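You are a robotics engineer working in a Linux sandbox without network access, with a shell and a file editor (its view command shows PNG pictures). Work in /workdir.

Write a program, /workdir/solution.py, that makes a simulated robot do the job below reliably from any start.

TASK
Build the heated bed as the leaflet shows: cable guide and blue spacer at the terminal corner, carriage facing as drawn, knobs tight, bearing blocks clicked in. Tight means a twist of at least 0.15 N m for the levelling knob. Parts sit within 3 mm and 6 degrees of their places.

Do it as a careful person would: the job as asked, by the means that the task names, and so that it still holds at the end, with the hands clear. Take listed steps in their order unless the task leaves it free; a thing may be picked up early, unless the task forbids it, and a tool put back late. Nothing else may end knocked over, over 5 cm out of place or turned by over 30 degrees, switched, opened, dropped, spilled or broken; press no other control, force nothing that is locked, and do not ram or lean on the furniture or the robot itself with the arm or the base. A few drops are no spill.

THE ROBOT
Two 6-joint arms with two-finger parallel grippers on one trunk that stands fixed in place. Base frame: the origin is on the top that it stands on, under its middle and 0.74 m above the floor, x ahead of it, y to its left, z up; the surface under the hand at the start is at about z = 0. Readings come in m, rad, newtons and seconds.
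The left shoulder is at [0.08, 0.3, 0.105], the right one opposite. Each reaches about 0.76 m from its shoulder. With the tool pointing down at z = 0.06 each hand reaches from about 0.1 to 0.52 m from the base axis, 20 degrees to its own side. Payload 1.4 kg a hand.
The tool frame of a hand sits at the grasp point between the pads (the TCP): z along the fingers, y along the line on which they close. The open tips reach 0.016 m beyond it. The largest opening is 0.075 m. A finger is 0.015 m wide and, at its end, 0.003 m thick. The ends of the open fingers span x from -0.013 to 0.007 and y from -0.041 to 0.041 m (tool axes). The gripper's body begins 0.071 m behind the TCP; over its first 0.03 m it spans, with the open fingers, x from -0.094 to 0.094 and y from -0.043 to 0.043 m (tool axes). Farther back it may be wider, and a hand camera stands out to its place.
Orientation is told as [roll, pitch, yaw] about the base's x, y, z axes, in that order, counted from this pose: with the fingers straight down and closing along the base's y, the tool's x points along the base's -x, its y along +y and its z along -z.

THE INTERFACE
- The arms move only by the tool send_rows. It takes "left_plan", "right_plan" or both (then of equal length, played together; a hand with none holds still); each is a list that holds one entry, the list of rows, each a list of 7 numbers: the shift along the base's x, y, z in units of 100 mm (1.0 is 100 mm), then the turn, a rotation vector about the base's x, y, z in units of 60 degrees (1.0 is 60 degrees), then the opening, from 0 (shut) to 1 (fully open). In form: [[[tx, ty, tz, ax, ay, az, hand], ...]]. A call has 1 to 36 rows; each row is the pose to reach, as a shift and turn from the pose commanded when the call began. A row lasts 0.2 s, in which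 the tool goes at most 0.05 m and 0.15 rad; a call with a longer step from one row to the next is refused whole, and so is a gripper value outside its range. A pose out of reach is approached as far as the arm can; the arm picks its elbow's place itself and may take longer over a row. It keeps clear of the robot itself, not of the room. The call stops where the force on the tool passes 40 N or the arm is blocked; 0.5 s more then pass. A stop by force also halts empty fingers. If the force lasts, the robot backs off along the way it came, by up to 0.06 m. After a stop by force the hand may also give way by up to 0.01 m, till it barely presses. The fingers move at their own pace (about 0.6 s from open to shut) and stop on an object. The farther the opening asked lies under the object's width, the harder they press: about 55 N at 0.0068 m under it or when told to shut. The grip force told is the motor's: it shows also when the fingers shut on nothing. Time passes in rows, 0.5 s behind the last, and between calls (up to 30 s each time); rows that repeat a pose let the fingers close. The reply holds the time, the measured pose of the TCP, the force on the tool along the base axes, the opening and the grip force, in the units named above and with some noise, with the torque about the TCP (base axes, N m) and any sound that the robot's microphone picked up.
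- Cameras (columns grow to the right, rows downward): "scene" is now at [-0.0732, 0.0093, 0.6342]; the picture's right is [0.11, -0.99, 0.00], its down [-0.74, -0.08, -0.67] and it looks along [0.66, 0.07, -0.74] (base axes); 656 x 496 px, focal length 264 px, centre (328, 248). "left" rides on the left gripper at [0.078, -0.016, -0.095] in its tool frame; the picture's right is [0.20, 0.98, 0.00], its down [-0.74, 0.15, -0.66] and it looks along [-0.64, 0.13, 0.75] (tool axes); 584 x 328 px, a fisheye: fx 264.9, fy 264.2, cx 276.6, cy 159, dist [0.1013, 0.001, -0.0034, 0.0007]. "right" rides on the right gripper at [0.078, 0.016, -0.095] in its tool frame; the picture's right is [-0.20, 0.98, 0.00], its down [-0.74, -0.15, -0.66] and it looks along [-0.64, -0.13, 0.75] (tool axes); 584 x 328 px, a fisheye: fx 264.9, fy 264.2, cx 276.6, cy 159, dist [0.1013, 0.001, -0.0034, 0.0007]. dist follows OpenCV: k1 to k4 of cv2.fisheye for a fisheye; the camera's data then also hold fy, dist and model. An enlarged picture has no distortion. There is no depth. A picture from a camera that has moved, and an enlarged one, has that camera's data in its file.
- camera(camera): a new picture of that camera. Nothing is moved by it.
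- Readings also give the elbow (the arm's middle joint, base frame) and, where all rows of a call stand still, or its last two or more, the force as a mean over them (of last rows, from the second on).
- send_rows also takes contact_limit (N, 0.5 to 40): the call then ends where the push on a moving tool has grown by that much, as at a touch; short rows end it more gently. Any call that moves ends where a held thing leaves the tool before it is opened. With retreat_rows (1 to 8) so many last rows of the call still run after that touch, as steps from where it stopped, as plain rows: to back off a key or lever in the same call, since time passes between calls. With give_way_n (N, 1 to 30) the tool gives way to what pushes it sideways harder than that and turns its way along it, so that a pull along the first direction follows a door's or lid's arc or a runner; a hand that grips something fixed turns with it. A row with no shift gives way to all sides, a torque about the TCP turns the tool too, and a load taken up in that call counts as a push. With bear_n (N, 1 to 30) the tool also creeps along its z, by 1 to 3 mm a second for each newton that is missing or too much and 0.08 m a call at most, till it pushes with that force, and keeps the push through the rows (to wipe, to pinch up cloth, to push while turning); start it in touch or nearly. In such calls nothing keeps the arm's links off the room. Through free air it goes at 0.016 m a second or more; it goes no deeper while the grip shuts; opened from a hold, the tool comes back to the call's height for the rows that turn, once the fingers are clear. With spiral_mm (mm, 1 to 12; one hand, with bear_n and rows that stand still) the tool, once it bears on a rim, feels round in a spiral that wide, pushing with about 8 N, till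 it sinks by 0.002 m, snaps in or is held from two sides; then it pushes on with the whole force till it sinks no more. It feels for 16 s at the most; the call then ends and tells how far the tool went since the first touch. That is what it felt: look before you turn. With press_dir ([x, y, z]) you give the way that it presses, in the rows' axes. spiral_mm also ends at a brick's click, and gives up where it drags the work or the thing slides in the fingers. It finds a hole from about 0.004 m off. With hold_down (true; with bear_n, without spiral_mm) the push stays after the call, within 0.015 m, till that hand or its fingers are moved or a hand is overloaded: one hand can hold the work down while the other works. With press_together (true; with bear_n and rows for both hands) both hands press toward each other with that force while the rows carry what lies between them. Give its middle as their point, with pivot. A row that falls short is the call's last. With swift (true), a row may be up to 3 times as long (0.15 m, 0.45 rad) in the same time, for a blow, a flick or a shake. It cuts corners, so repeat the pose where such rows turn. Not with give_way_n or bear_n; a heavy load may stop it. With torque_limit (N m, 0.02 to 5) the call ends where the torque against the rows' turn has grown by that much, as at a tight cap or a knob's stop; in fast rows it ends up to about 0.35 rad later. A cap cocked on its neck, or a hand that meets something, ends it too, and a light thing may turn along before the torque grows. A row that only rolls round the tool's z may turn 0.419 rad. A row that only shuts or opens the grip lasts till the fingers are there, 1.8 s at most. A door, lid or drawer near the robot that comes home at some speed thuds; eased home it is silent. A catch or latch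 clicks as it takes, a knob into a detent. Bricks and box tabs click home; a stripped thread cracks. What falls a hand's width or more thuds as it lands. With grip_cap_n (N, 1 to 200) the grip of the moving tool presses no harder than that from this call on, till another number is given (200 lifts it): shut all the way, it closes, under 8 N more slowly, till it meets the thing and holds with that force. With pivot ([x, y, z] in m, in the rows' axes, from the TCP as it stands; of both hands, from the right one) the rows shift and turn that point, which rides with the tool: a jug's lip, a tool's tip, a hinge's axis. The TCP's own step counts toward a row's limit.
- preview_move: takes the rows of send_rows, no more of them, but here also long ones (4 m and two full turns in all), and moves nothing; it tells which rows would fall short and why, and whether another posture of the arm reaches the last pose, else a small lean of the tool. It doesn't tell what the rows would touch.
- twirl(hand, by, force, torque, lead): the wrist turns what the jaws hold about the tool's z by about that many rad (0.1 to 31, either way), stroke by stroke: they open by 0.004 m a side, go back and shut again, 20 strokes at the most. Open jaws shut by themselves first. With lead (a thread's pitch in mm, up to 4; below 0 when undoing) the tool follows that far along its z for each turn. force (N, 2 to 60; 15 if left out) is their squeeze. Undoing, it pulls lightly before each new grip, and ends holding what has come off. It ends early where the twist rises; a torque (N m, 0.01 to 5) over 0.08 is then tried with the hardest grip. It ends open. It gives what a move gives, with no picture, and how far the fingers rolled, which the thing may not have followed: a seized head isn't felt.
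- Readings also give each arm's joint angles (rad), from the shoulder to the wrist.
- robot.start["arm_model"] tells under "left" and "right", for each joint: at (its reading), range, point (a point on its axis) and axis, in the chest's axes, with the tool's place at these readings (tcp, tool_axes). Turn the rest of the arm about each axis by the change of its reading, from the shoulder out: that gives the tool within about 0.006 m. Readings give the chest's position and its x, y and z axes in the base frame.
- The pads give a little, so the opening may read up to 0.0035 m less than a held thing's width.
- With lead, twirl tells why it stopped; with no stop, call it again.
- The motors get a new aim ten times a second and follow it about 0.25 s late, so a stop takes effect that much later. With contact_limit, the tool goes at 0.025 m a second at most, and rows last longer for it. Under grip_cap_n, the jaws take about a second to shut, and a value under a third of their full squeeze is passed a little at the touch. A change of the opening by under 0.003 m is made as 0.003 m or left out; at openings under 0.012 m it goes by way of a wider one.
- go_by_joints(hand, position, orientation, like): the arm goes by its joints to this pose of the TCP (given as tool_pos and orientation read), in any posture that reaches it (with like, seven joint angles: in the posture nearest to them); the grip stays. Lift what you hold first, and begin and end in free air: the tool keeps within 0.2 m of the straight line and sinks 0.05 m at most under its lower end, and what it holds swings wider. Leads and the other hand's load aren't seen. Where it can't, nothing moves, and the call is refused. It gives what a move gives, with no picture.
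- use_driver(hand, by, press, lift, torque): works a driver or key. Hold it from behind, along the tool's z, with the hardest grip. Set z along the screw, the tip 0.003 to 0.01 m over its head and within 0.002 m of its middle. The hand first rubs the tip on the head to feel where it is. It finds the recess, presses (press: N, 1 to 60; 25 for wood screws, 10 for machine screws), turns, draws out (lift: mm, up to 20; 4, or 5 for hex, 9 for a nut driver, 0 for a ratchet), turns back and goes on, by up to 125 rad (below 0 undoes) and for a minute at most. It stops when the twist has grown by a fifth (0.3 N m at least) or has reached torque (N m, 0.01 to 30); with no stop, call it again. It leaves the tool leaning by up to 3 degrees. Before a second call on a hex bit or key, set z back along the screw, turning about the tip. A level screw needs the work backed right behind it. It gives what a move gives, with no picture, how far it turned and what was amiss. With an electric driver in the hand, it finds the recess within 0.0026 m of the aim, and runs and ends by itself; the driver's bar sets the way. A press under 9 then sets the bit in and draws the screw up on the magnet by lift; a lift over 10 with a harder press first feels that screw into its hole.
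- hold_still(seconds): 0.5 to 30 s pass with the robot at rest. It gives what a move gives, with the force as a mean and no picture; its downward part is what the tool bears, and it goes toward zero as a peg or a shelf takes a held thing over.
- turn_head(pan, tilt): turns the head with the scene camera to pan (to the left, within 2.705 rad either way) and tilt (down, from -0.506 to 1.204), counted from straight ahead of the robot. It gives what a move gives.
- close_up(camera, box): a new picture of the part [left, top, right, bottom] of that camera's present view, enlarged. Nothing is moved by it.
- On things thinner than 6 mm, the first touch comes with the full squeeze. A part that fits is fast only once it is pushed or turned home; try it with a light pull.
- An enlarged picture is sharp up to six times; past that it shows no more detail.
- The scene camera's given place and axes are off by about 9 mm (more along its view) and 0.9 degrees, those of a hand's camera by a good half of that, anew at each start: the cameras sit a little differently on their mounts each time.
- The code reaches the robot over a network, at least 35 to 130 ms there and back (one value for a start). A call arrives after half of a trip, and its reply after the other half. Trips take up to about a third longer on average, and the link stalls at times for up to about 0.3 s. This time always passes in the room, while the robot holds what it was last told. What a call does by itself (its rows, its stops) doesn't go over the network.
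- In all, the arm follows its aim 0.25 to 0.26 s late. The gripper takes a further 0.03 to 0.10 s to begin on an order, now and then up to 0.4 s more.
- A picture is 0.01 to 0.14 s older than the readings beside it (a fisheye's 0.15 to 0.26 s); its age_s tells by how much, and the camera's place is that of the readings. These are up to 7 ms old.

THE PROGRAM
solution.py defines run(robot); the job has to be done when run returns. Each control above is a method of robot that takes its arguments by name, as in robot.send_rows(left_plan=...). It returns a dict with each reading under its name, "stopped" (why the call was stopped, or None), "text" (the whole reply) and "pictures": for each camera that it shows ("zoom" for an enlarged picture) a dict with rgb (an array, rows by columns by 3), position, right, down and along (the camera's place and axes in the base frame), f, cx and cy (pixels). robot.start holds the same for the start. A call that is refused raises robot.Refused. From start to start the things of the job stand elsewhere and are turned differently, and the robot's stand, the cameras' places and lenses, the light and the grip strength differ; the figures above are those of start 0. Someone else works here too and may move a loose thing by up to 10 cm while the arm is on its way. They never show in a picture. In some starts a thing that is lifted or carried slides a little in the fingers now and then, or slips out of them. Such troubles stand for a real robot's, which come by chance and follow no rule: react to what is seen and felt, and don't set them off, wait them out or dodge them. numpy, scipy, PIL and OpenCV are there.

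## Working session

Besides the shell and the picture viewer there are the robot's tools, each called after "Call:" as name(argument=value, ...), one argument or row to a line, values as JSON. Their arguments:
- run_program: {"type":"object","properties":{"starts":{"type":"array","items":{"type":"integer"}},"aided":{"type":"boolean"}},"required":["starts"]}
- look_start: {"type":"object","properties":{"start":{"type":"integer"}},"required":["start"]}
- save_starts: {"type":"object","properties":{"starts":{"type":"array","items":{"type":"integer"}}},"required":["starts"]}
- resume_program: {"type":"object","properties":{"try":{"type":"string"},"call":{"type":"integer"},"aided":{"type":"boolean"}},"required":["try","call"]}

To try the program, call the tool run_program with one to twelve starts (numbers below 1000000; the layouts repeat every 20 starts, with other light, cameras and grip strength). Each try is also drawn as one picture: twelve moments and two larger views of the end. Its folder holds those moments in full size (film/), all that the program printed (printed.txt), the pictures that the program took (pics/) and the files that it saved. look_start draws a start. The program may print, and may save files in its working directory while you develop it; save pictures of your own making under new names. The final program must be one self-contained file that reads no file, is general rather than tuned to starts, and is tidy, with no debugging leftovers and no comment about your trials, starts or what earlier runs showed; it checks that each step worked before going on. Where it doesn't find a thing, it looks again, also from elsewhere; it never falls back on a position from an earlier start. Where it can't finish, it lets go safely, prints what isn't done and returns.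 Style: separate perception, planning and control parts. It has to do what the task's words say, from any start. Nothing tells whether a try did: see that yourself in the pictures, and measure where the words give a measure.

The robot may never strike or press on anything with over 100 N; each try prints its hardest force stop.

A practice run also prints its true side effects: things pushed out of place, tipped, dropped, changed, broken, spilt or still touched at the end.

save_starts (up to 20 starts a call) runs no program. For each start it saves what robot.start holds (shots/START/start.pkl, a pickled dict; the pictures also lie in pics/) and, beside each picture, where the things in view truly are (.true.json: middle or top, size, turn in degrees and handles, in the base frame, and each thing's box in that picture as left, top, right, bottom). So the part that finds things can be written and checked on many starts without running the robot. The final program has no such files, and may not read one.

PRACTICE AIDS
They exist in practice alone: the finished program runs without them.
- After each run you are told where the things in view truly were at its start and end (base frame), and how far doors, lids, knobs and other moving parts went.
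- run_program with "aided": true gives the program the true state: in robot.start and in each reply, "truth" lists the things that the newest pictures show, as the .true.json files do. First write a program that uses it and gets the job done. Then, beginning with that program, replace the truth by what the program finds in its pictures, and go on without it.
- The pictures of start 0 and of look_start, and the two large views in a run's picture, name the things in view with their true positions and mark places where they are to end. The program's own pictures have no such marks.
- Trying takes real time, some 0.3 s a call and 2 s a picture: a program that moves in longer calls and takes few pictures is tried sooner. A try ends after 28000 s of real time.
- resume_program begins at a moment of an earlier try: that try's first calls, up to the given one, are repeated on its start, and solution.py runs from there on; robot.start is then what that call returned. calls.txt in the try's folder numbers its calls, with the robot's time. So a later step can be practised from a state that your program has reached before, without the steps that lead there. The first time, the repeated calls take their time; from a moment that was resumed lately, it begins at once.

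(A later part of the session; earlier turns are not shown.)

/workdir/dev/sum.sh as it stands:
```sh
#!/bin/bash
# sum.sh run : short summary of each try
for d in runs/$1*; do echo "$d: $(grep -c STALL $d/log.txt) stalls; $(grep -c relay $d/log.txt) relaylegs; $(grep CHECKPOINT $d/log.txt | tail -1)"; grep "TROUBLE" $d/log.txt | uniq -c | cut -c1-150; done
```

Call:
run_program(
  starts=[140,142,143,146,152,153,154,155,156,157,158,148],
  aided=true,
)

```text
start 140: the program ran to its end; ended at 1358 s after 1263 calls; force stops 0; side effects: none; picture: runs/048_start140/film.png
truly, at the start (base frame, m): heated bed middle [0.337, 0.079, 0.017], turned -98.0 degrees; cable guide middle [0.261, -0.076, 0.009], turned -102.0 degrees; short spacer middle [0.184, -0.162, 0.007], turned -26.0 degrees; tall spacer middle [0.236, -0.205, 0.009], turned 34.0 degrees; tall spacer middle [0.212, -0.121, 0.009], turned -67.0 degrees; tall spacer middle [0.301, -0.198, 0.009], turned 10.0 degrees; bed carriage middle [0.301, 0.373, 0.014], turned 91.0 degrees; levelling knob middle [0.306, -0.289, 0.007], turned -72.0 degrees; levelling knob middle [0.456, -0.113, 0.007], turned -100.0 degrees; levelling knob middle [0.389, -0.098, 0.007], turned -151.0 degrees; levelling knob middle [0.384, -0.204, 0.007], turned 29.0 degrees; bearing block middle [0.496, -0.182, 0.013], turned 165.0 degrees; bearing block middle [0.563, -0.173, 0.013], turned 79.0 degrees; bearing block middle [0.61, -0.293, 0.013], turned 43.0 degrees; leaflet middle [0.619, 0.09, 0.133], turned -90.0 degrees
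truly, at the end (base frame, m): heated bed middle [0.336, 0.083, 0.017], turned -102.0 degrees; cable guide middle [0.445, 0.147, 0.012], turned -102.0 degrees; bed carriage middle [0.336, 0.083, 0.036], turned -102.0 degrees; levelling knob middle [0.402, -0.017, 0.032], turned 1.0 degrees; levelling knob middle [0.437, 0.149, 0.032], turned -33.0 degrees; levelling knob middle [0.271, 0.184, 0.032], turned -172.0 degrees; levelling knob middle [0.235, 0.018, 0.032], turned 6.0 degrees; bearing block middle [0.321, 0.124, 0.039], turned -103.0 degrees; bearing block middle [0.367, 0.113, 0.039], turned -102.0 degrees; bearing block middle [0.329, 0.048, 0.039], turned 77.0 degrees; filament guide middle [0.235, -0.802, 0.045], turned -90.0 degrees; spool roller middle [0.235, -0.854, 0.02], turned 0.0 degrees; roller rest middle [0.235, -0.86, 0.011], turned -90.0 degrees; spool roller middle [0.235, -0.909, 0.02], turned 0.0 degrees; sample spool middle [0.39, -0.86, 0.075], turned -90.0 degrees; spool chock middle [0.39, -0.86, 0.013], turned -90.0 degrees
trouble: the cable guide is not seen where it was
trouble: the orange spacer 2 jams on its stud
undone []

start 142: the program ran to its end; ended at 1230 s after 1056 calls; force stops 0; side effects: none; picture: runs/048_start142/film.png
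truly, at the start (base frame, m): heated bed middle [0.296, 0.192, 0.017], turned -99.0 degrees; cable guide middle [0.162, -0.014, 0.009], turned 137.0 degrees; short spacer middle [0.116, -0.11, 0.007], turned -58.0 degrees; tall spacer middle [0.205, -0.108, 0.009], turned 39.0 degrees; tall spacer middle [0.224, -0.069, 0.009], turned 105.0 degrees; tall spacer middle [0.17, -0.067, 0.009], turned 162.0 degrees; bed carriage middle [0.261, 0.529, 0.014], turned 138.0 degrees; levelling knob middle [0.296, -0.262, 0.007], turned -8.0 degrees; levelling knob middle [0.275, 0.02, 0.007], turned -179.0 degrees; levelling knob middle [0.376, -0.134, 0.007], turned -96.0 degrees; levelling knob middle [0.347, -0.072, 0.007], turned -102.0 degrees; bearing block middle [0.368, 0.01, 0.013], turned 39.0 degrees; bearing block middle [0.546, -0.092, 0.013], turned -94.0 degrees; bearing block middle [0.474, -0.121, 0.013], turned 95.0 degrees; leaflet middle [0.578, 0.179, 0.133], turned -86.0 degrees
truly, at the end (base frame, m): heated bed middle [0.292, 0.193, 0.017], turned -98.0 degrees; bed carriage middle [0.293, 0.193, 0.036], turned -98.0 degrees; levelling knob middle [0.365, 0.097, 0.032], turned 5.0 degrees; levelling knob middle [0.219, 0.289, 0.032], turned 163.0 degrees; levelling knob middle [0.196, 0.121, 0.032], turned -129.0 degrees; levelling knob middle [0.388, 0.266, 0.032], turned -93.0 degrees; bearing block middle [0.274, 0.232, 0.039], turned 82.0 degrees; bearing block middle [0.288, 0.157, 0.039], turned -97.0 degrees; bearing block middle [0.321, 0.225, 0.039], turned -98.0 degrees; filament guide middle [0.235, -0.752, 0.045], turned -90.0 degrees; spool roller middle [0.235, -0.804, 0.02], turned 0.0 degrees; roller rest middle [0.235, -0.81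, 0.011], turned -90.0 degrees; spool roller middle [0.235, -0.859, 0.02], turned 0.0 degrees; sample spool middle [0.39, -0.81, 0.075], turned -90.0 degrees; spool chock middle [0.39, -0.81, 0.013], turned -90.0 degrees
undone []

start 143: the program ran to its end; ended at 1177 s after 1110 calls; force stops 0; side effects: none; picture: runs/048_start143/film.png
truly, at the start (base frame, m): heated bed middle [0.28, 0.037, 0.017], turned -107.0 degrees; cable guide middle [0.238, -0.213, 0.009], turned 117.0 degrees; short spacer middle [0.243, -0.335, 0.007], turned -148.0 degrees; tall spacer middle [0.151, -0.205, 0.009], turned 132.0 degrees; tall spacer middle [0.333, -0.155, 0.009], turned -63.0 degrees; tall spacer middle [0.144, -0.162, 0.009], turned 30.0 degrees; bed carriage middle [0.267, 0.334, 0.014], turned 72.0 degrees; levelling knob middle [0.251, -0.452, 0.007], turned -79.0 degrees; levelling knob middle [0.326, -0.235, 0.007], turned 4.0 degrees; levelling knob middle [0.39, -0.24, 0.007], turned 38.0 degrees; levelling knob middle [0.312, -0.326, 0.007], turned -102.0 degrees; bearing block middle [0.462, -0.207, 0.013], turned -112.0 degrees; bearing block middle [0.486, -0.319, 0.013], turned -14.0 degrees; bearing block middle [0.555, -0.288, 0.013], turned 76.0 degrees; leaflet middle [0.591, 0.066, 0.133], turned -89.0 degrees
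truly, at the end (base frame, m): heated bed middle [0.279, 0.039, 0.017], turned -111.0 degrees; tall spacer middle [0.328, -0.072, 0.013], turned 154.0 degrees; bed carriage middle [0.28, 0.039, 0.036], turned -111.0 degrees; levelling knob middle [0.328, -0.071, 0.032], turned 20.0 degrees; levelling knob middle [0.389, 0.087, 0.032], turned -12.0 degrees; levelling knob middle [0.231, 0.149, 0.032], turned 97.0 degrees; levelling knob middle [0.169, -0.01, 0.032], turned -101.0 degrees; bearing block middle [0.315, 0.064, 0.039], turned -111.0 degrees; bearing block middle [0.271, 0.082, 0.039], turned 68.0 degrees; bearing block middle [0.267, 0.006, 0.039], turned 70.0 degrees; filament guide middle [0.235, -0.902, 0.045], turned -90.0 degrees
undone []

start 146: the program ran to its end; ended at 1296 s after 1244 calls; force stops 0; side effects: none; picture: runs/048_start146/film.png
truly, at the start (base frame, m): heated bed middle [0.351, 0.022, 0.017], turned -6.0 degrees; cable guide middle [0.263, -0.214, 0.009], turned -114.0 degrees; short spacer middle [0.34, -0.367, 0.007], turned -54.0 degrees; tall spacer middle [0.053, -0.157, 0.009], turned -105.0 degrees; tall spacer middle [0.184, -0.093, 0.009], turned -92.0 degrees; tall spacer middle [0.345, -0.21, 0.009], turned -91.0 degrees; bed carriage middle [0.242, 0.346, 0.014], turned -98.0 degrees; levelling knob middle [0.386, -0.43, 0.007], turned -94.0 degrees; levelling knob middle [0.38, -0.146, 0.007], turned -79.0 degrees; levelling knob middle [0.271, -0.141, 0.007], turned -76.0 degrees; levelling knob middle [0.474, -0.3, 0.007], turned -66.0 degrees; bearing block middle [0.441, -0.165, 0.013], turned -110.0 degrees; bearing block middle [0.445, -0.217, 0.013], turned -22.0 degrees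; bearing block middle [0.479, -0.367, 0.013], turned -74.0 degrees; leaflet middle [0.603, -0.003, 0.133], turned -92.0 degrees
truly, at the end (base frame, m): heated bed middle [0.346, 0.018, 0.017], turned -6.0 degrees; cable guide middle [0.271, 0.121, 0.012], turned -5.0 degrees; short spacer middle [0.27, 0.111, 0.015], turned 49.0 degrees; bed carriage middle [0.346, 0.017, 0.036], turned -6.0 degrees; levelling knob middle [0.421, -0.076, 0.032], turned -133.0 degrees; levelling knob middle [0.439, 0.093, 0.032], turned -50.0 degrees; levelling knob middle [0.27, 0.111, 0.032], turned -117.0 degrees; levelling knob middle [0.252, -0.058, 0.032], turned -12.0 degrees; bearing block middle [0.313, 0.045, 0.039], turned 174.0 degrees; bearing block middle [0.382, 0.014, 0.039], turned -6.0 degrees; bearing block middle [0.308, -0.003, 0.039], turned -6.0 degrees; filament guide middle [0.235, -0.902, 0.045], turned -90.0 degrees
trouble: the knob is not seen where it was
trouble: the knob is not seen where it was
undone []

start 152: the program ran to its end; ended at 1434 s after 1198 calls; force stops 0; side effects: none; picture: runs/048_start152/film.png
truly, at the start (base frame, m): heated bed middle [0.393, 0.185, 0.017], turned 23.0 degrees; cable guide middle [0.206, -0.037, 0.009], turned -127.0 degrees; short spacer middle [0.144, -0.197, 0.007], turned 107.0 degrees; tall spacer middle [0.12, -0.069, 0.009], turned 120.0 degrees; tall spacer middle [0.266, -0.009, 0.009], turned 60.0 degrees; tall spacer middle [0.438, -0.161, 0.009], turned -102.0 degrees; bed carriage middle [0.256, 0.502, 0.014], turned 165.0 degrees; levelling knob middle [0.333, -0.189, 0.007], turned -90.0 degrees; levelling knob middle [0.422, -0.039, 0.007], turned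 69.0 degrees; levelling knob middle [0.33, -0.078, 0.007], turned -116.0 degrees; levelling knob middle [0.414, -0.232, 0.007], turned -171.0 degrees; bearing block middle [0.509, -0.05, 0.013], turned 85.0 degrees; bearing block middle [0.52, -0.095, 0.013], turned -76.0 degrees; bearing block middle [0.515, -0.148, 0.013], turned -67.0 degrees; leaflet middle [0.654, 0.093, 0.133], turned -91.0 degrees
truly, at the end (base frame, m): heated bed middle [0.384, 0.186, 0.017], turned 23.0 degrees; cable guide middle [0.268, 0.238, 0.012], turned 23.0 degrees; bed carriage middle [0.385, 0.186, 0.036], turned 23.0 degrees; levelling knob middle [0.496, 0.142, 0.032], turned 166.0 degrees; levelling knob middle [0.272, 0.23, 0.032], turned 32.0 degrees; levelling knob middle [0.428, 0.298, 0.032], turned -48.0 degrees; levelling knob middle [0.34, 0.074, 0.032], turned -170.0 degrees; bearing block middle [0.361, 0.15, 0.039], turned -157.0 degrees; bearing block middle [0.342, 0.194, 0.039], turned 23.0 degrees; bearing block middle [0.418, 0.2, 0.039], turned 23.0 degrees; filament guide middle [0.285, -0.752, 0.045], turned -90.0 degrees; roller rest middle [0.285, -0.81, 0.011], turned -90.0 degrees; sample spool middle [0.44, -0.81, 0.075], turned -90.0 degrees
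undone []

start 153: the program ran to its end; ended at 1455 s after 1300 calls; force stops 0; side effects: none; picture: runs/048_start153/film.png
truly, at the start (base frame, m): heated bed middle [0.327, 0.045, 0.017], turned -89.0 degrees; cable guide middle [0.274, -0.178, 0.009], turned -3.0 degrees; short spacer middle [0.31, -0.35, 0.007], turned -15.0 degrees; tall spacer middle [0.326, -0.213, 0.009], turned 119.0 degrees; tall spacer middle [0.379, -0.164, 0.009], turned -54.0 degrees; tall spacer middle [0.453, -0.183, 0.009], turned -149.0 degrees; bed carriage middle [0.403, 0.35, 0.014], turned -165.0 degrees; levelling knob middle [0.197, -0.14, 0.007], turned -1.0 degrees; levelling knob middle [0.44, -0.128, 0.007], turned 146.0 degrees; levelling knob middle [0.349, -0.274, 0.007], turned -107.0 degrees; levelling knob middle [0.404, -0.341, 0.007], turned -126.0 degrees; bearing block middle [0.514, -0.091, 0.013], turned -127.0 degrees; bearing block middle [0.535, -0.217, 0.013], turned 21.0 degrees; bearing block middle [0.589, -0.321, 0.013], turned 165.0 degrees; leaflet middle [0.658, 0.031, 0.133], turned -90.0 degrees
truly, at the end (base frame, m): heated bed middle [0.318, 0.041, 0.017], turned -88.0 degrees; cable guide middle [0.408, 0.131, 0.012], turned -87.0 degrees; short spacer middle [0.4, 0.13, 0.015], turned -147.0 degrees; bed carriage middle [0.318, 0.042, 0.036], turned -88.0 degrees; levelling knob middle [0.4, 0.13, 0.032], turned 37.0 degrees; levelling knob middle [0.23, 0.123, 0.032], turned -154.0 degrees; levelling knob middle [0.407, -0.04, 0.032], turned 175.0 degrees; levelling knob middle [0.237, -0.047, 0.032], turned -92.0 degrees; bearing block middle [0.341, 0.078, 0.039], turned -87.0 degrees; bearing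 block middle [0.293, 0.077, 0.039], turned 92.0 degrees; bearing block middle [0.32, 0.006, 0.039], turned -88.0 degrees; filament guide middle [0.285, -0.852, 0.045], turned -90.0 degrees; spool roller middle [0.285, -0.904, 0.02], turned 0.0 degrees
trouble: the right hand was stopped: stopped in row 12 (right hand): the held thing left the tool; the commanded pose is now the measured one
trouble: the blue spacer is not seen where it was
trouble: the blue spacer is not seen where it was
trouble: the blue spacer is not seen where it was
trouble: the blue spacer is not seen where it was
trouble: the left hand was stopped: stopped in row 5 (left hand): the held thing left the tool; the commanded pose is now the measured one
undone []

start 154: the program ran to its end; ended at 1417 s after 1298 calls; force stops 0; side effects: none; picture: runs/048_start154/film.png
truly, at the start (base frame, m): heated bed middle [0.333, 0.039, 0.017], turned -16.0 degrees; cable guide middle [0.312, -0.164, 0.009], turned 113.0 degrees; short spacer middle [0.131, -0.265, 0.007], turned -172.0 degrees; tall spacer middle [0.113, -0.088, 0.009], turned -93.0 degrees; tall spacer middle [0.415, -0.15, 0.009], turned -59.0 degrees; tall spacer middle [0.219, -0.284, 0.009], turned 22.0 degrees; bed carriage middle [0.269, 0.34, 0.014], turned 23.0 degrees; levelling knob middle [0.31, -0.349, 0.007], turned -16.0 degrees; levelling knob middle [0.513, -0.049, 0.007], turned -3.0 degrees; levelling knob middle [0.375, -0.262, 0.007], turned -95.0 degrees; levelling knob middle [0.462, -0.422, 0.007], turned 98.0 degrees; bearing block middle [0.617, -0.171, 0.013], turned -42.0 degrees; bearing block middle [0.574, -0.275, 0.013], turned 155.0 degrees; bearing block middle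 [0.525, -0.352, 0.013], turned -30.0 degrees; leaflet middle [0.648, 0.094, 0.133], turned -90.0 degrees
truly, at the end (base frame, m): heated bed middle [0.33, 0.034, 0.017], turned -16.0 degrees; cable guide middle [0.276, 0.148, 0.012], turned -17.0 degrees; short spacer middle [0.273, 0.14, 0.015], turned -4.0 degrees; bed carriage middle [0.33, 0.035, 0.036], turned -16.0 degrees; levelling knob middle [0.225, -0.023, 0.032], turned -26.0 degrees; levelling knob middle [0.273, 0.14, 0.032], turned 25.0 degrees; levelling knob middle [0.436, 0.092, 0.032], turned -86.0 degrees; levelling knob middle [0.388, -0.071, 0.032], turned 174.0 degrees; bearing block middle [0.289, 0.022, 0.039], turned -17.0 degrees; bearing block middle [0.365, 0.025, 0.039], turned -16.0 degrees; bearing block middle [0.302, 0.068, 0.039], turned -16.0 degrees; filament guide middle [0.285, -0.852, 0.045], turned -90.0 degrees; spool roller middle [0.285, -0.904, 0.02], turned 0.0 degrees
trouble: the right hand was stopped: the arm fell short
trouble: a pose is out of the arm's reach
trouble: the bearing block 3 does not go on
undone []

start 155: the program ran to its end; ended at 1328 s after 1198 calls; force stops 0; side effects: none; picture: runs/048_start155/film.png
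truly, at the start (base frame, m): heated bed middle [0.403, 0.115, 0.017], turned 80.0 degrees; cable guide middle [0.236, -0.09, 0.009], turned 0.0 degrees; short spacer middle [0.382, -0.298, 0.007], turned 146.0 degrees; tall spacer middle [0.156, -0.202, 0.009], turned 39.0 degrees; tall spacer middle [0.348, -0.152, 0.009], turned 172.0 degrees; tall spacer middle [0.373, -0.074, 0.009], turned -81.0 degrees; bed carriage middle [0.359, 0.406, 0.014], turned 165.0 degrees; levelling knob middle [0.449, -0.362, 0.007], turned -74.0 degrees; levelling knob middle [0.494, -0.113, 0.007], turned -92.0 degrees; levelling knob middle [0.383, -0.22, 0.007], turned 57.0 degrees; levelling knob middle [0.44, -0.293, 0.007], turned -83.0 degrees; bearing block middle [0.437, -0.088, 0.013], turned 14.0 degrees; bearing block middle [0.471, -0.2, 0.013], turned -48.0 degrees; bearing block middle [0.559, -0.3, 0.013], turned 123.0 degrees; leaflet middle [0.67, 0.064, 0.133], turned -90.0 degrees
truly, at the end (base frame, m): heated bed middle [0.41, 0.121, 0.017], turned 77.0 degrees; cable guide middle [0.3, 0.06, 0.012], turned 76.0 degrees; tall spacer middle [0.512, 0.185, 0.013], turned 98.0 degrees; bed carriage middle [0.41, 0.121, 0.036], turned 77.0 degrees; levelling knob middle [0.473, 0.019, 0.032], turned -27.0 degrees; levelling knob middle [0.346, 0.223, 0.032], turned -94.0 degrees; levelling knob middle [0.511, 0.185, 0.032], turned 117.0 degrees; levelling knob middle [0.308, 0.057, 0.032], turned -123.0 degrees; bearing block middle [0.418, 0.157, 0.039], turned 76.0 degrees; bearing block middle [0.378, 0.092, 0.039], turned 77.0 degrees; bearing block middle [0.425, 0.081, 0.039], turned -104.0 degrees; spool roller middle [0.285, -0.904, 0.02], turned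 0.0 degrees; roller rest middle [0.285, -0.91, 0.011], turned -90.0 degrees
undone []

start 156: the program ran to its end; ended at 1191 s after 1138 calls; force stops 0; side effects: none; picture: runs/048_start156/film.png
truly, at the start (base frame, m): heated bed middle [0.339, 0.087, 0.017], turned -169.0 degrees; cable guide middle [0.188, -0.143, 0.009], turned 84.0 degrees; short spacer middle [0.366, -0.364, 0.007], turned -125.0 degrees; tall spacer middle [0.204, -0.236, 0.009], turned 149.0 degrees; tall spacer middle [0.226, -0.089, 0.009], turned -113.0 degrees; tall spacer middle [0.384, -0.275, 0.009], turned -10.0 degrees; bed carriage middle [0.268, 0.349, 0.014], turned 85.0 degrees; levelling knob middle [0.278, -0.323, 0.007], turned -94.0 degrees; levelling knob middle [0.368, -0.083, 0.007], turned -6.0 degrees; levelling knob middle [0.357, -0.179, 0.007], turned -8.0 degrees; levelling knob middle [0.259, -0.249, 0.007], turned 133.0 degrees; bearing block middle [0.446, -0.132, 0.013], turned 167.0 degrees; bearing block middle [0.485, -0.212, 0.013], turned 122.0 degrees; bearing block middle [0.5, -0.299, 0.013], turned -22.0 degrees; leaflet middle [0.583, 0.052, 0.133], turned -89.0 degrees
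truly, at the end (base frame, m): heated bed middle [0.334, 0.087, 0.017], turned -170.0 degrees; cable guide middle [0.434, 0.01, 0.012], turned -170.0 degrees; short spacer middle [0.432, 0.018, 0.015], turned -8.0 degrees; bed carriage middle [0.334, 0.088, 0.036], turned -170.0 degrees; levelling knob middle [0.433, 0.018, 0.032], turned -167.0 degrees; levelling knob middle [0.403, 0.186, 0.032], turned 28.0 degrees; levelling knob middle [0.236, 0.156, 0.032], turned 22.0 degrees; levelling knob middle [0.265, -0.011, 0.032], turned 141.0 degrees; bearing block middle [0.365, 0.118, 0.039], turned -170.0 degrees; bearing block middle [0.373, 0.071, 0.039], turned -171.0 degrees; bearing block middle [0.298, 0.082, 0.039], turned 10.0 degrees; filament guide middle [0.235, -0.852, 0.045], turned -90.0 degrees; spool roller middle [0.235, -0.904, 0.02], turned 0.0 degrees; roller rest middle [0.235, -0.91, 0.011], turned -90.0 degrees
trouble: the knob is not seen on its stud
undone []

start 157: the program ran to its end; ended at 1244 s after 1109 calls; force stops 0; side effects: none; picture: runs/048_start157/film.png
truly, at the start (base frame, m): heated bed middle [0.309, 0.154, 0.017], turned -95.0 degrees; cable guide middle [0.255, -0.124, 0.009], turned 159.0 degrees; short spacer middle [0.183, -0.145, 0.007], turned -90.0 degrees; tall spacer middle [0.172, -0.085, 0.009], turned 147.0 degrees; tall spacer middle [0.204, -0.046, 0.009], turned 64.0 degrees; tall spacer middle [0.33, -0.166, 0.009], turned -29.0 degrees; bed carriage middle [0.289, 0.467, 0.014], turned 53.0 degrees; levelling knob middle [0.318, -0.238, 0.007], turned 154.0 degrees; levelling knob middle [0.368, -0.019, 0.007], turned -79.0 degrees; levelling knob middle [0.429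, -0.131, 0.007], turned -89.0 degrees; levelling knob middle [0.391, -0.194, 0.007], turned -109.0 degrees; bearing block middle [0.474, 0.005, 0.013], turned -169.0 degrees; bearing block middle [0.461, -0.06, 0.013], turned -15.0 degrees; bearing block middle [0.562, -0.209, 0.013], turned 164.0 degrees; leaflet middle [0.607, 0.171, 0.133], turned -88.0 degrees
truly, at the end (base frame, m): heated bed middle [0.299, 0.157, 0.017], turned -97.0 degrees; cable guide middle [0.402, 0.231, 0.012], turned -96.0 degrees; short spacer middle [0.393, 0.232, 0.015], turned -8.0 degrees; bed carriage middle [0.298, 0.157, 0.036], turned -97.0 degrees; levelling knob middle [0.373, 0.063, 0.032], turned -169.0 degrees; levelling knob middle [0.224, 0.251, 0.032], turned -137.0 degrees; levelling knob middle [0.393, 0.232, 0.032], turned 4.0 degrees; levelling knob middle [0.204, 0.083, 0.032], turned -127.0 degrees; bearing block middle [0.278, 0.196, 0.039], turned -97.0 degrees; bearing block middle [0.326, 0.19, 0.039], turned -96.0 degrees; bearing block middle [0.294, 0.122, 0.039], turned -97.0 degrees; filament guide middle [0.235, -0.752, 0.045], turned -90.0 degrees; spool roller middle [0.235, -0.804, 0.02], turned 0.0 degrees; roller rest middle [0.235, -0.81, 0.011], turned -90.0 degrees; spool roller middle [0.235, -0.859, 0.02], turned 0.0 degrees; sample spool middle [0.39, -0.81, 0.075], turned -90.0 degrees
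undone []

start 158: the program ran to its end; ended at 1273 s after 1153 calls; force stops 0; side effects: none; picture: runs/048_start158/film.png
truly, at the start (base frame, m): heated bed middle [0.408, 0.068, 0.017], turned 86.0 degrees; cable guide middle [0.212, -0.018, 0.009], turned 59.0 degrees; short spacer middle [0.351, -0.204, 0.007], turned 22.0 degrees; tall spacer middle [0.139, -0.115, 0.009], turned -129.0 degrees; tall spacer middle [0.442, -0.104, 0.009], turned 165.0 degrees; tall spacer middle [0.206, -0.14, 0.009], turned -89.0 degrees; bed carriage middle [0.299, 0.389, 0.014], turned 121.0 degrees; levelling knob middle [0.354, -0.315, 0.007], turned -64.0 degrees; levelling knob middle [0.429, -0.182, 0.007], turned -87.0 degrees; levelling knob middle [0.433, -0.245, 0.007], turned 0.0 degrees; levelling knob middle [0.564, -0.301, 0.007], turned 91.0 degrees; bearing block middle [0.522, -0.108, 0.013], turned -6.0 degrees; bearing block middle [0.518, -0.217, 0.013], turned -105.0 degrees; bearing block middle [0.619, -0.229, 0.013], turned -179.0 degrees; leaflet middle [0.667, 0.032, 0.133], turned -90.0 degrees
truly, at the end (base frame, m): heated bed middle [0.454, -0.055, 0.017], turned 52.0 degrees; cable guide middle [0.329, -0.065, 0.012], turned 51.0 degrees; tall spacer middle [0.469, -0.175, 0.013], turned 136.0 degrees; bed carriage middle [0.454, -0.055, 0.036], turned 51.0 degrees; levelling knob middle [0.335, -0.069, 0.032], turned -119.0 degrees; levelling knob middle [0.44, 0.064, 0.032], turned -106.0 degrees; levelling knob middle [0.574, -0.041, 0.032], turned 37.0 degrees; levelling knob middle [0.468, -0.175, 0.032], turned 98.0 degrees; bearing block middle [0.413, -0.069, 0.039], turned 51.0 degrees;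 bearing block middle [0.451, -0.099, 0.039], turned -128.0 degrees; bearing block middle [0.619, -0.271, 0.013], turned -180.0 degrees; spool roller middle [0.285, -0.904, 0.02], turned 0.0 degrees; roller rest middle [0.285, -0.91, 0.011], turned -90.0 degrees
trouble: the right hand was stopped: the arm fell short
undone []

start 148: the program ran to its end; ended at 1173 s after 1135 calls; force stops 0; side effects: none; picture: runs/048_start148/film.png
truly, at the start (base frame, m): heated bed middle [0.301, 0.032, 0.017], turned -101.0 degrees; cable guide middle [0.054, -0.106, 0.009], turned 101.0 degrees; short spacer middle [0.074, -0.433, 0.007], turned -4.0 degrees; tall spacer middle [0.138, -0.188, 0.009], turned -53.0 degrees; tall spacer middle [0.295, -0.125, 0.009], turned -28.0 degrees; tall spacer middle [0.283, -0.199, 0.009], turned -19.0 degrees; bed carriage middle [0.247, 0.317, 0.014], turned 25.0 degrees; levelling knob middle [0.329, -0.463, 0.007], turned 11.0 degrees; levelling knob middle [0.402, -0.177, 0.007], turned -22.0 degrees; levelling knob middle [0.214, -0.161, 0.007], turned 108.0 degrees; levelling knob middle [0.451, -0.344, 0.007], turned -72.0 degrees; bearing block middle [0.524, -0.184, 0.013], turned 41.0 degrees; bearing block middle [0.516, -0.291, 0.013], turned 172.0 degrees; bearing block middle [0.288, -0.323, 0.013], turned -67.0 degrees; leaflet middle [0.59, 0.094, 0.133], turned -80.0 degrees
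truly, at the end (base frame, m): heated bed middle [0.297, 0.033, 0.017], turned -105.0 degrees; cable guide middle [0.408, 0.091, 0.012], turned -105.0 degrees; bed carriage middle [0.297, 0.032, 0.036], turned -105.0 degrees; levelling knob middle [0.358, -0.071, 0.032], turned 119.0 degrees; levelling knob middle [0.401, 0.094, 0.032], turned -37.0 degrees; levelling knob middle [0.236, 0.137, 0.032], turned 99.0 degrees; levelling knob middle [0.193, -0.028, 0.032], turned -64.0 degrees; bearing block middle [0.329, 0.061, 0.039], turned 76.0 degrees; bearing block middle [0.288, -0.003, 0.039], turned -105.0 degrees; bearing block middle [0.283, 0.073, 0.039], turned 76.0 degrees; filament guide middle [0.235, -0.902, 0.045], turned -90.0 degrees
trouble: the orange spacer is not seen where it was
trouble: the knob is not seen where it was
undone []
```

```bash
cd /workdir; bash dev/sum.sh 048; grep -n -E "CHECKPOINT|^leg|TROUBLE|^  seat|pressed|STALL|^sweep" runs/048_start158/log.txt | cut -c1-170 | tail -42
```

```text
runs/048_start140: 5 stalls; 4 relaylegs; CHECKPOINT end calls 1261 time 1356.50 real 2741
      1 TROUBLE install the cable guide is not seen where it was 
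      1 TROUBLE install the orange spacer 2 jams on its stud 
runs/048_start142: 3 stalls; 4 relaylegs; CHECKPOINT end calls 1054 time 1228.70 real 2573
runs/048_start143: 2 stalls; 3 relaylegs; CHECKPOINT end calls 1108 time 1176.00 real 2537
runs/048_start146: 6 stalls; 1 relaylegs; CHECKPOINT end calls 1242 time 1294.90 real 2859
      2 TROUBLE install the knob is not seen where it was 
runs/048_start148: 3 stalls; 1 relaylegs; CHECKPOINT end calls 1133 time 1172.00 real 2573
      1 TROUBLE install the orange spacer is not seen where it was 
      1 TROUBLE install the knob is not seen where it was 
runs/048_start152: 4 stalls; 4 relaylegs; CHECKPOINT end calls 1196 time 1433.00 real 2807
runs/048_start153: 6 stalls; 2 relaylegs; CHECKPOINT end calls 1298 time 1453.40 real 2885
      1 TROUBLE install the right hand was stopped: stopped in row 12 (right hand): the held thing left the tool; the commanded pose is now the measur
      4 TROUBLE install the blue spacer is not seen where it was 
      1 TROUBLE install the left hand was stopped: stopped in row 5 (left hand): the held thing left the tool; the commanded pose is now the measured 
runs/048_start154: 10 stalls; 3 relaylegs; CHECKPOINT end calls 1296 time 1415.90 real 3003
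      1 TROUBLE install the right hand was stopped: the arm fell short 
      1 TROUBLE install a pose is out of the arm's reach 
      1 TROUBLE install the bearing block 3 does not go on 
runs/048_start155: 2 stalls; 2 relaylegs; CHECKPOINT end calls 1196 time 1327.00 real 2840
runs/048_start156: 4 stalls; 1 relaylegs; CHECKPOINT end calls 1136 time 1190.20 real 2740
      1 TROUBLE install the knob is not seen on its stud 
runs/048_start157: 7 stalls; 1 relaylegs; CHECKPOINT end calls 1107 time 1243.20 real 2668
runs/048_start158: 0 stalls; 2 relaylegs; CHECKPOINT end calls 1151 time 1271.80 real 2669
      1 TROUBLE install the right hand was stopped: the arm fell short 
477:sweep left 30 8.00 3.75
587:  seat knob 2 [ 0.18  0.49  0.92  0.61 -0.46 22.49] 0.99
588:CHECKPOINT knob 2 calls 480 time 505.50 real 1051
589:leg knob 3 right 0 8.00 [437.8 -244.4 0.0 | 0.0 0.0] relay [310.0 -100.0 0.0 | 30.0 0.0] 0.92 0.92
606:CHECKPOINT held knob 3 calls 495 time 526.10 real 1076
620:leg knob 3 left 0 15.00 [310.1 -101.5 0.0 | 29.4 0.0]  [499.5 152.0 25.0 | 26.1 0.0] 0.76 0.49
634:CHECKPOINT held knob 3 calls 519 time 555.60 real 1111
666:  seat knob 3 [-0.02  0.05  5.2  -0.19  0.16  0.32] 0.97
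667:sweep left 29 8.00 3.46
778:  seat knob 3 [ 0.05  0.14  0.63  0.95 -0.42 15.38] 0.95
779:CHECKPOINT knob 3 calls 630 time 700.40 real 1396
780:leg knob 1 right 0 8.00 [358.0 -309.8 0.0 | 0.0 0.0]  [319.8 5.5 25.0 | 24.5 0.0] 0.93 0.86
796:CHECKPOINT held knob 1 calls 645 time 718.80 real 1422
822:  seat knob 1 [-0.    0.14  5.68  1.23  0.65 30.06] 0.97
823:sweep left 30 8.00 3.71
937:  seat knob 1 [ 0.37  0.19  0.71  0.51 -0.43  9.31] 0.99
938:CHECKPOINT knob 1 calls 752 time 868.90 real 1726
939:leg knob 4 right 0 28.00 [565.7 -296.1 0.0 | 0.0 0.0]  [486.8 -13.2 25.0 | 84.4 0.0] 0.53 -0.52
959:CHECKPOINT held knob 4 calls 770 time 891.70 real 1751
994:  seat knob 4 [ 0.02 -0.02  5.41  0.31  0.84 30.18] 0.98
995:sweep right 18 22.00 1.36
1207:  seat knob 4 [  0.67   0.27   1.08  -0.11   0.06 -13.71] 0.99
1208:CHECKPOINT knob 4 calls 969 time 1109.30 real 2303
1209:leg bearing block 3 right 0 28.00 [522.4 -105.2 0.0 | 165.0 0.0]  [413.6 115.4 25.0 | 85.3 0.0] 0.40 -0.95
1230:CHECKPOINT held bearing block 3 calls 986 time 1127.40 real 2336
1275:  pressed True [ 0.89 -1.36 13.44 -0.11  0.35 -0.27]
1284:  seat bearing block 3 [-0.32 -0.26  0.89  0.14 -0.14  0.86] 1.00
1285:CHECKPOINT bearing block 3 calls 1032 time 1162.50 real 2451
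1286:leg bearing block 1 right 90 15.00 [524.3 -215.0 -0.0 | 75.0 0.0]  [382.3 46.1 25.0 | -94.9 0.0] 0.79 -0.37
1289:TROUBLE install the right hand was stopped: the arm fell short 
1290:CHECKPOINT trouble 1034 calls 1034 time 1170.70 real 2483
1295:leg bearing block 1 right 0 22.00 [508.8 -114.0 0.0 | 150.0 0.0]  [382.3 46.1 25.0 | 85.1 0.0] 0.50 -0.19
1327:CHECKPOINT held bearing block 1 calls 1065 time 1198.40 real 2515
1368:  pressed True [-0.24 -2.13 -1.14 -0.6   0.61 -0.14]
1375:  seat bearing block 1 [ 1.16 -0.71 -0.   -0.93 -0.69 -1.9 ] 0.99
1376:CHECKPOINT bearing block 1 calls 1106 time 1229.70 real 2594
1377:leg bearing block 2 right 90 15.00 [522.1 -399.2 0.0 | 75.0 0.0]  [453.9 -93.3 25.0 | -128.1 0.0] 0.87 -0.11
1396:CHECKPOINT held bearing block 2 calls 1121 time 1244.90 real 2613
1427:  pressed True [ 1.2  -0.13  0.19 -0.16  0.45  0.07]
1434:  seat bearing block 2 [ 0.58  0.67  0.95 -0.16  0.43 -0.05] 0.87
1435:CHECKPOINT bearing block 2 calls 1150 time 1266.00 real 2665
1437:CHECKPOINT end calls 1151 time 1271.80 real 2669
```

View /workdir/runs/048_start158/film.png

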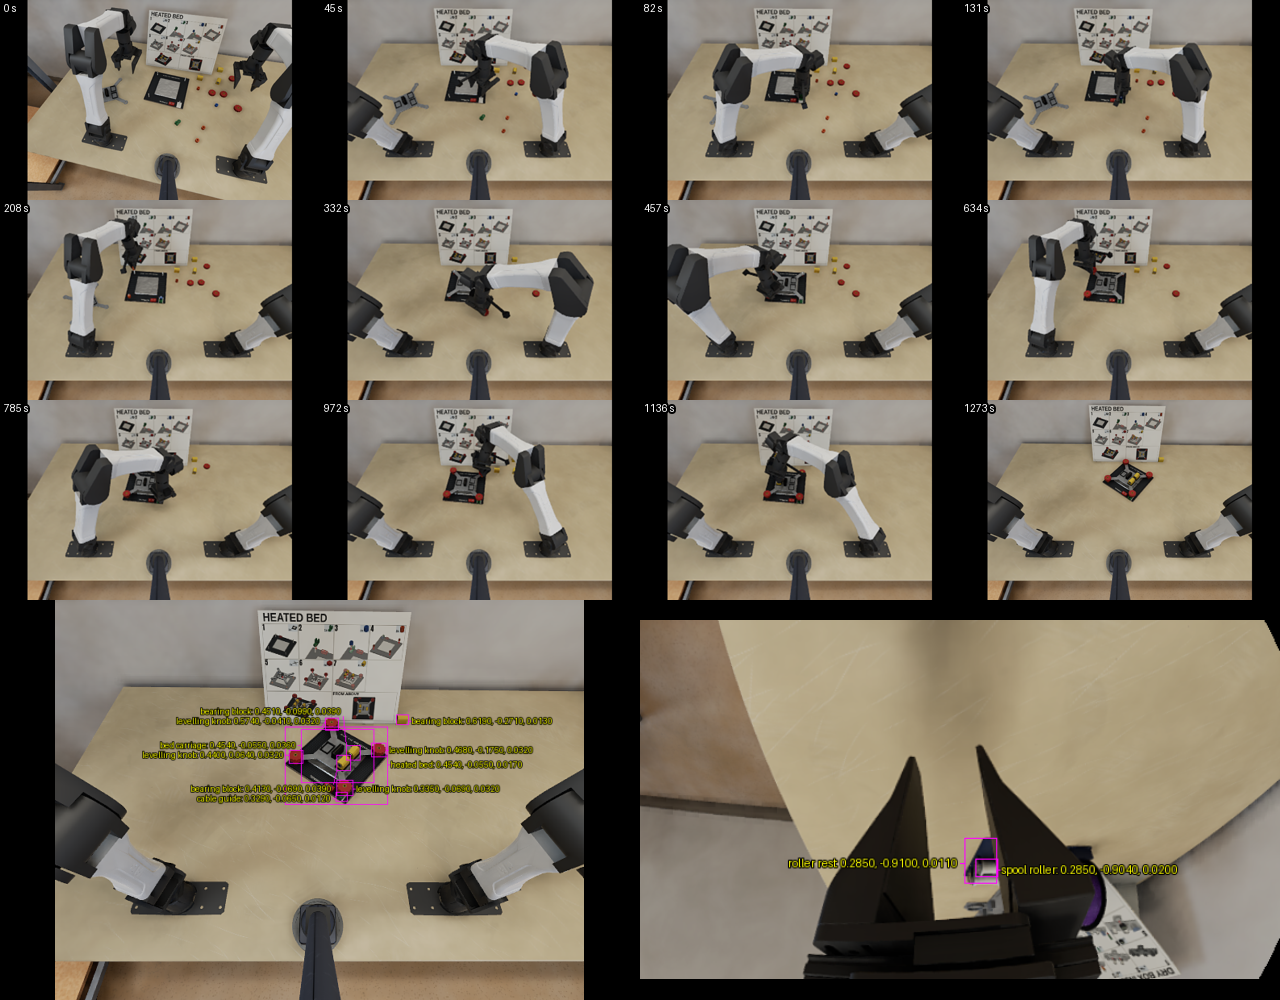

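```bash
cd /workdir; sed -n '1262,1300p;1318,1330p' runs/048_start158/log.txt | cut -c1-290; sed -n '1032,1036p' runs/048_start158/calls.txt | cut -c1-300
```

```text
   .1012 t1148.5 r n1 lag[ 0.4  4.5  3.3 -1.   2.6 -1. ] at[413.7 109.7  53.3] y86.8 F[ 0.3 -1.  14.8] w31.0/32 Tz-0.27   
   .1013 t1149.3 r n1 lag[ 0.4  4.9  3.6 -1.2  2.8 -1.5] at[413.7 109.7  52.9] y86.8 F[-2.3 -3.5 13.9] w31.0/32 Tz-0.29   
   .1014 t1150.0 r n1 lag[ 0.5  5.3  3.9 -1.3  3.  -2. ] at[413.3 109.2  51.9] y86.8 F[-1.2 -3.7 16.7] w31.0/32 Tz-0.28   
   .1015 t1150.8 r n1 lag[ 0.5  5.8  4.3 -1.7  3.2 -2.4] at[413.3 109.3  51.7] y86.8 F[-0.1 -0.4 19.6] w31.3/32 Tz-0.35   
   .1016 t1151.6 r n1 lag[ 0.6  6.2  4.7 -2.   3.4 -2.7] at[413.3 109.3  51.2] y86.8 F[ 0.1 -1.3 20. ] w31.3/32 Tz-0.43   
   .1017 t1152.4 r n1 lag[ 0.7  6.6  5.1 -2.4  3.6 -2.9] at[413.3 109.2  50.6] y87.0 F[-4.2 -5.9 20.3] w31.3/32 Tz-0.45   
   .1018 t1153.3 r n1 lag[ 0.7  7.5  4.4 -1.9  3.7 -3.1] at[413.  109.5  50.1] y87.1 F[ 0.1 -1.7 23.6] w31.3/32 Tz-0.33   
   .1019 t1154.1 r n1 lag[ 0.7  7.7  5.3 -2.4  3.7 -3.2] at[414.1 110.2  49.7] y87.0 F[-0.4 -3.  24.2] w31.3/32 Tz-0.46   
   .1020 t1154.9 r n1 lag[ 0.7  8.2  5.4 -2.4  3.9 -3.2] at[413.5 109.4  49. ] y87.2 F[-6.4 -7.8 22. ] w31.3/33 Tz-0.50   
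   .1021 t1155.7 r n1 lag[ 0.7  8.6  5.5 -2.5  3.9 -3.2] at[413.3 109.1  46.3] y87.2 F[-4.8 -4.7 26.3] w31.3/33 Tz-0.54   
   .1022 t1156.5 r n1 lag[ 0.7  8.8  6.1 -3.3  3.9 -3.1] at[412.8 108.8  44.8] y87.2 F[-1.8 -5.7 27.2] w31.3/33 Tz-0.42   
   .1023 t1157.3 r n1 lag[0. 0. 0. 0. 0. 0.] at[412.4 109.3  39.4] y87.4 F[-1.8 -4.2 28.7] w31.3/33 Tz-0.37   ['heard: snap']
   .1024 t1158.0 r n1 lag[ 0.3 -0.2  0.5 -0.7  0.6  0.7] at[412.  109.3  38.9] y87.4 F[-2.  -5.1 28.3] w31.3/33 Tz-0.29   
  pressed True [ 0.89 -1.36 13.44 -0.11  0.35 -0.27]
   .1025 t1158.8 r n1 lag[ 0.4 -0.3  0.6 -0.7  0.7  0.8] at[411.9 109.3  38.8] y87.4 F[-2.4 -5.6 27.5] w31.3/33 Tz-0.28   
   .1026 t1160.2 r n1 lag[ 0.4 -0.1 -0.   0.2  0.2  1.4] at[414.2 109.6  37.8] y87.8 F[-0.2 -4.5 27.2] w38.5/0 Tz-0.02   
   .1027 t1161.0 r n1 lag[ 0.4  0.  -1.8  2.4  0.4  1.7] at[416.  111.3  41.8] y88.1 F[-4.4 -8.6 24.4] w38.5/0 Tz0.04   
   .1028 t1161.8 r n1 lag[ 0.2 -0.9 -3.8  4.4 -0.1  2.1] at[415.  110.6  43.4] y88.4 F[ 2.5 -1.5 20.9] w38.2/0 Tz0.00   
   .1029 t1162.5 r n1 lag[-0.2  0.3 -4.9  5.6 -0.2  2.4] at[415.7 111.1  42.9] y88.6 F[-4.2 -4.4 20.7] w38.5/0 Tz-0.02   
  fit heated bed ['d416'] [410.6 79.5 0.0 | 84.9 0.0] -> [409.2 79.7 -4.3 | 85.1 0.3] 1.00 140 [8.   0.14 0.06]
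  fit heated bed ['d417', 'd418'] [409.2 79.7 -4.3 | 85.1 0.3] -> [409.3 79.9 -4.4 | 85.1 0.4] 0.95 289 [0.15 0.05 0.03]
  fit bearing block ['d419'] [412.5 115.9 20.5 | 85.1 0.4] -> [412.7 115.5 21.4 | 86.0 0.5] 1.00 65 [0.69 0.41 0.17]
  seat bearing block 3 [-0.32 -0.26  0.89  0.14 -0.14  0.86] 1.00
CHECKPOINT bearing block 3 calls 1032 time 1162.50 real 2451
leg bearing block 1 right 90 15.00 [524.3 -215.0 -0.0 | 75.0 0.0]  [382.3 46.1 25.0 | -94.9 0.0] 0.79 -0.37
   .1033 t1169.3 r n14 lag[  4.6  -5.  -12.3  13.8  15.9   6.4] at[ 514.6 -211.2   18. ] y-12.0 F[4.5 5.6 6.7] w35.6/0 Tz0.02   ['heard: pop']
   .1034 t1170.7 r n4 lag[0. 0. 0. 0. 0. 0.] at[ 505.1 -237.3   17.1] y-15.6 F[ 2.7 -0.2 -0.4] w36.0/0 Tz0.07   
TROUBLE install the right hand was stopped: the arm fell short 
CHECKPOINT trouble 1034 calls 1034 time 1170.70 real 2483
   .1035 t1171.8 r n3 lag[ 0.3  0.  -1.  -0.4 -0.6  0.2] at[ 504.1 -242.9   64.8] y-18.0 F[ 0.7 -0.3 -2.8] w36.0/0 Tz0.07   
   .1036 t1172.8 r n1 lag[ 0.3  0.1 -1.1 -0.3 -0.5  0.3] at[ 503.7 -242.9   64.7] y-18.0 F[ 2.1  0.  -2.2] w42.1/0 Tz0.03   
   .1037 t1173.8 r n2 lag[ 0.3  0.6 -1.4  0.1 -0.7  0.1] at[ 493.3 -244.5  110. ] y-18.0 F[-4.8 -1.4 -3.5] w42.1/0 Tz-0.01   
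  parts d420 [('kn', '[482.8 -164.6 0.0 | 0.0 0.0]'), ('be', '[508.8 -114.0 0.0 | 150.0 0.0]'), ('be', '[522.0 -399.5 0.0 | 60.0 0.0]'), ('be', '[625.2 -271.7 0.0 | 165.0 0.0]')]
leg bearing block 1 right 0 22.00 [508.8 -114.0 0.0 | 150.0 0.0]  [382.3 46.1 25.0 | 85.1 0.0] 0.50 -0.19
   .1039 t1178.1 r n4 lag[ 0.1  0.4  0.1 -2.6 -0.   0. ] at[ 497.6 -115.5  118.7] y-32.7 F[-5.2 -3.7 -2.4] w46.1/0 Tz0.08   
   .1040 t1179.5 r n4 lag[-0.2  1.1  0.3 -2.3 -1.1 -0.7] at[ 504.6 -114.    91.6] y-31.6 F[0.6 0.  0.9] w46.1/0 Tz-0.05   
  parts d421 [('kn', '[484.8 -196.7 0.0 | 15.0 0.0]'), ('be', '[511.7 -118.2 0.0 | 150.0 0.0]'), ('be', '[626.6 -271.2 0.0 | 45.0 0.0]'), ('be', '[522.1 -399.2 0.0 | 75.0 0.0]')]
  fit bearing block ['d422'] [511.7 -118.2 0.0 | 150.0 0.0] -> [508.5 -115.8 4.7 | 144.2 0.8] 0.87 266 [0.05 0.04 0.05]
  fit bearing block ['d423'] [511.7 -118.2 0.0 | 180.0 0.0] -> [516.9 -123.1 -10.1 | 175.2 0.5] 0.22 62 [0.07 0.05 0.11]
   .1057 t1191.7 r n1 lag[-0.3  0.9  0.2 -2.3 -1.   0.2] at[ 503.6 -111.9   44.5] y-36.4 F[5.9 3.9 2. ] w46.1/0 Tz0.02   
   .1058 t1192.5 r n1 lag[-0.2  1.   0.3 -2.4 -1.  -0.7] at[ 504.  -112.6   38. ] y-36.5 F[3.4 2.3 1.4] w46.1/0 Tz-0.01   
   .1059 t1193.2 r n1 lag[ 0.2  1.2 -0.  -1.9 -1.1 -0.8] at[ 501.  -103.    34.4] y-35.2 F[4.5 1.7 2.4] w46.1/0 Tz-0.05   
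   .1060 t1194.0 r n1 lag[-0.2  1.3 -0.8 -0.9 -0.8 -0.8] at[ 499.8 -103.1   33.4] y-34.8 F[-2.4 -1.6 -0.3] w46.1/0 Tz-0.06   
   .1061 t1194.8 r n1 lag[-0.2  1.5 -0.8 -1.   0.3 -0.7] at[ 504.9 -114.5   34.9] y-35.8 F[-3.8 -0.6 -0.1] w46.1/0 Tz-0.04   
   .1062 t1195.6 r n1 lag[-0.2  1.5 -0.7 -1.1 -0.7  0.2] at[ 506.  -115.9   34.7] y-36.7 F[-1.5 -1.2 -0.6] w46.1/0 Tz0.03   
  fit bearing block ['d428'] [508.5 -115.8 4.7 | -35.9 0.0] -> [508.2 -116.3 4.5 | -35.7 0.2] 0.71 248 [0.06 0.04 0.03]
   .1064 t1197.6 r n1 lag[-0.2  1.5 -0.6 -1.1 -0.8 -0.1] at[ 506.1 -116.    34.9] y-36.9 F[-2.1 -1.3 -0.1] w31.0/32 Tz0.05 {'grip_cap_n': 40}  
   .1065 t1198.4 r n1 lag[ 0.3 -0.4 -0.5 -1.3  0.1 -0. ] at[ 505.7 -115.3   55.3] y-36.7 F[ 6.4  3.1 -0.6] w31.0/32 Tz-0.02   
CHECKPOINT held bearing block 1 calls 1065 time 1198.40 real 2515
   .1066 t1202.8 r n18 lag[-0.2  1.2 -2.5  0.5 -1.3 -1.2] at[375.7  48.8  90.8] y83.5 F[6.1 6.7 1.8] w31.0/32 Tz-0.11   
   .1067 t1203.8 r n2 lag[-0.8  2.7 -2.6  0.8 -1.8 -1.4] at[376.3  50.5  73.8] y84.4 F[-0.8 -0.2  0.3] w31.0/32 Tz-0.07   
  fit bearing block ['d429'] [377.5 52.4 43.9 | 85.6 2.2] -> [377.6 52.4 43.5 | 85.6 2.0] 0.97 227 [0.06 0.02 0.05]
1032 1162.8 s close_up
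1033 1169.3 s send_rows
1034 1170.7 s send_rows
1035 1171.8 s send_rows
1036 1172.8 s send_rows
```

```bash
cd /workdir; grep -h -o "\['.*\]$" runs/04[038]*/log.txt | sed 's/[0-9.]\+/N/g' | cut -c1-260 | sort | uniq -c | sort -rn | grep -v "d N\|\['dN'" | head -20; n=$(grep -n "TROUBLE" runs/048_start154/log.txt | head -1 | cut -d: -f1);  sed -n "$((n-8)),$((n+14))p" runs/048_start154/log.txt | cut -c1-330
```

```text
     74 ['heard: snap']
      1 ['heard: pop']
   .124 t150.5 r n1 lag[ 0.7  0.6  0.7 -0.8  0.4  0.5] at[ 139.3 -269.    37.8] y-30.1 F[ 0.4 -1.6  1.8] w30.4/0 Tz-0.02   
   .125 t151.3 r n1 lag[ 0.9  0.5  0.5 -0.5  0.5  0.6] at[ 138.5 -268.9   28.7] y-30.1 F[ 0.1 -0.8  1.7] w30.4/0 Tz-0.03   
   .126 t152.1 r n1 lag[ 1.1  0.7  0.4 -0.6  0.5  0.7] at[ 137.8 -268.8   22. ] y-30.1 F[0.4 0.  1.7] w30.4/0 Tz0.02   
  fit blue spacer ['d049'] [132.7 -265.2 0.6 | -30.0 0.0] -> [133.1 -265.3 0.6 | -30.0 0.5] 0.65 145 [0.03 0.02 0.1 ]
   .128 t154.5 r n1 lag[ 0.7  0.3  0.4 -0.4  0.4  0.3] at[ 137.3 -268.3   21.1] y-30.1 F[ 0.9 -0.3  0.8] w14.4/7 Tz-0.02 {'grip_cap_n': 4}  
   .129 t155.3 r n1 lag[ 0.6  0.1 -0.5  0.4  0.4  0.3] at[ 135.8 -268.2   39.2] y-30.1 F[-1.9  0.9 -2.4] w14.4/6 Tz0.01   
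CHECKPOINT held blue spacer calls 129 time 155.30 real 252
   .130 t157.0 r n23 lag[0. 0. 0. 0. 0. 0.] at[ 137.6 -269.5   88.1] y-30.5 F[ 0.3  2.  -1.8] w14.4/6 Tz-0.09   ["right hand out of reach, approached as far as the arm can: row 2 (row 2: the arm would meet the robot's body; short by 0.013 m and 0.0 rad)"]
TROUBLE install the right hand was stopped: the arm fell short 
CHECKPOINT trouble 130 calls 130 time 157.00 real 256
   .131 t157.8 r n1 lag[ 0.1  0.4  0.1 -0.1 -0.1  0.1] at[ 137.5 -269.5   88.1] y-30.5 F[ 0.   0.8 -1.1] w14.4/6 Tz-0.05   
      preview [153.8 -196.9 12.7 | -60.0 156.0] every row is in reach
      preview [163.1 -206.2 12.7 | 150.0 156.0] every row is in reach
   .134 t164.7 r n24 lag[ 0.1  1.1  0.3 -0.1 -0.5  0.2] at[ 157.9 -195.3   46. ] y119.7 F[-0.2  0.7  1.6] w14.4/6 Tz0.01   
   .135 t165.7 r n2 lag[ 0.7  1.   0.5 -0.5  0.6  1.3] at[ 157.7 -195.2   32.9] y120.4 F[1.2 1.5 1.1] w14.4/6 Tz0.03   
  fit blue spacer ['d050'] [160.1 -199.5 12.3 | 120.5 0.3] -> [159.5 -200.0 11.1 | 120.5 0.5] 0.57 78 [0.13 0.11 0.33]
  fit blue spacer ['d051'] [160.1 -199.5 12.3 | 120.5 0.3] -> [157.5 -199.6 10.6 | 120.0 10.0] 0.69 94 [0.05 0.15 0.15]
  fit blue spacer ['d052'] [160.1 -199.5 8.3 | 120.5 0.3] -> [157.4 -199.0 10.5 | 119.9 11.0] 0.71 96 [0.06 0.21 0.15]
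  fit blue spacer ['d053'] [160.1 -199.5 15.3 | 120.5 0.3] -> [157.8 -199.5 10.6 | 120.1 8.6] 0.84 113 [0.16 0.18 0.16]
  in tool [-3.8 -0.0 20.8 | 179.9 156.0] -> [-6.1 1.5 21.7 | -179.8 149.5] [ 1.19  1.99 -1.79  5.88 -6.03  0.  ]
   .138 t167.1 r n2 lag[ 0.2  1.   0.3 -0.5  0.6  1. ] at[ 156.1 -195.9   29.9] y121.0 F[0.6 0.4 1.4] w14.4/6 Tz0.05   
   .139 t167.8 r n1 lag[-0.1  1.   0.  -0.4 -0.3  1. ] at[ 156.1 -196.9   26.5] y120.4 F[ 0.1 -0.6  2. ] w14.4/6 Tz0.05   
   .140 t168.6 r n1 lag[-0.1  1.   0.  -0.5  0.4  0.9] at[ 156.4 -197.5   23.4] y120.2 F[-0.4 -0.2  1.4] w14.4/6 Tz0.01   
```

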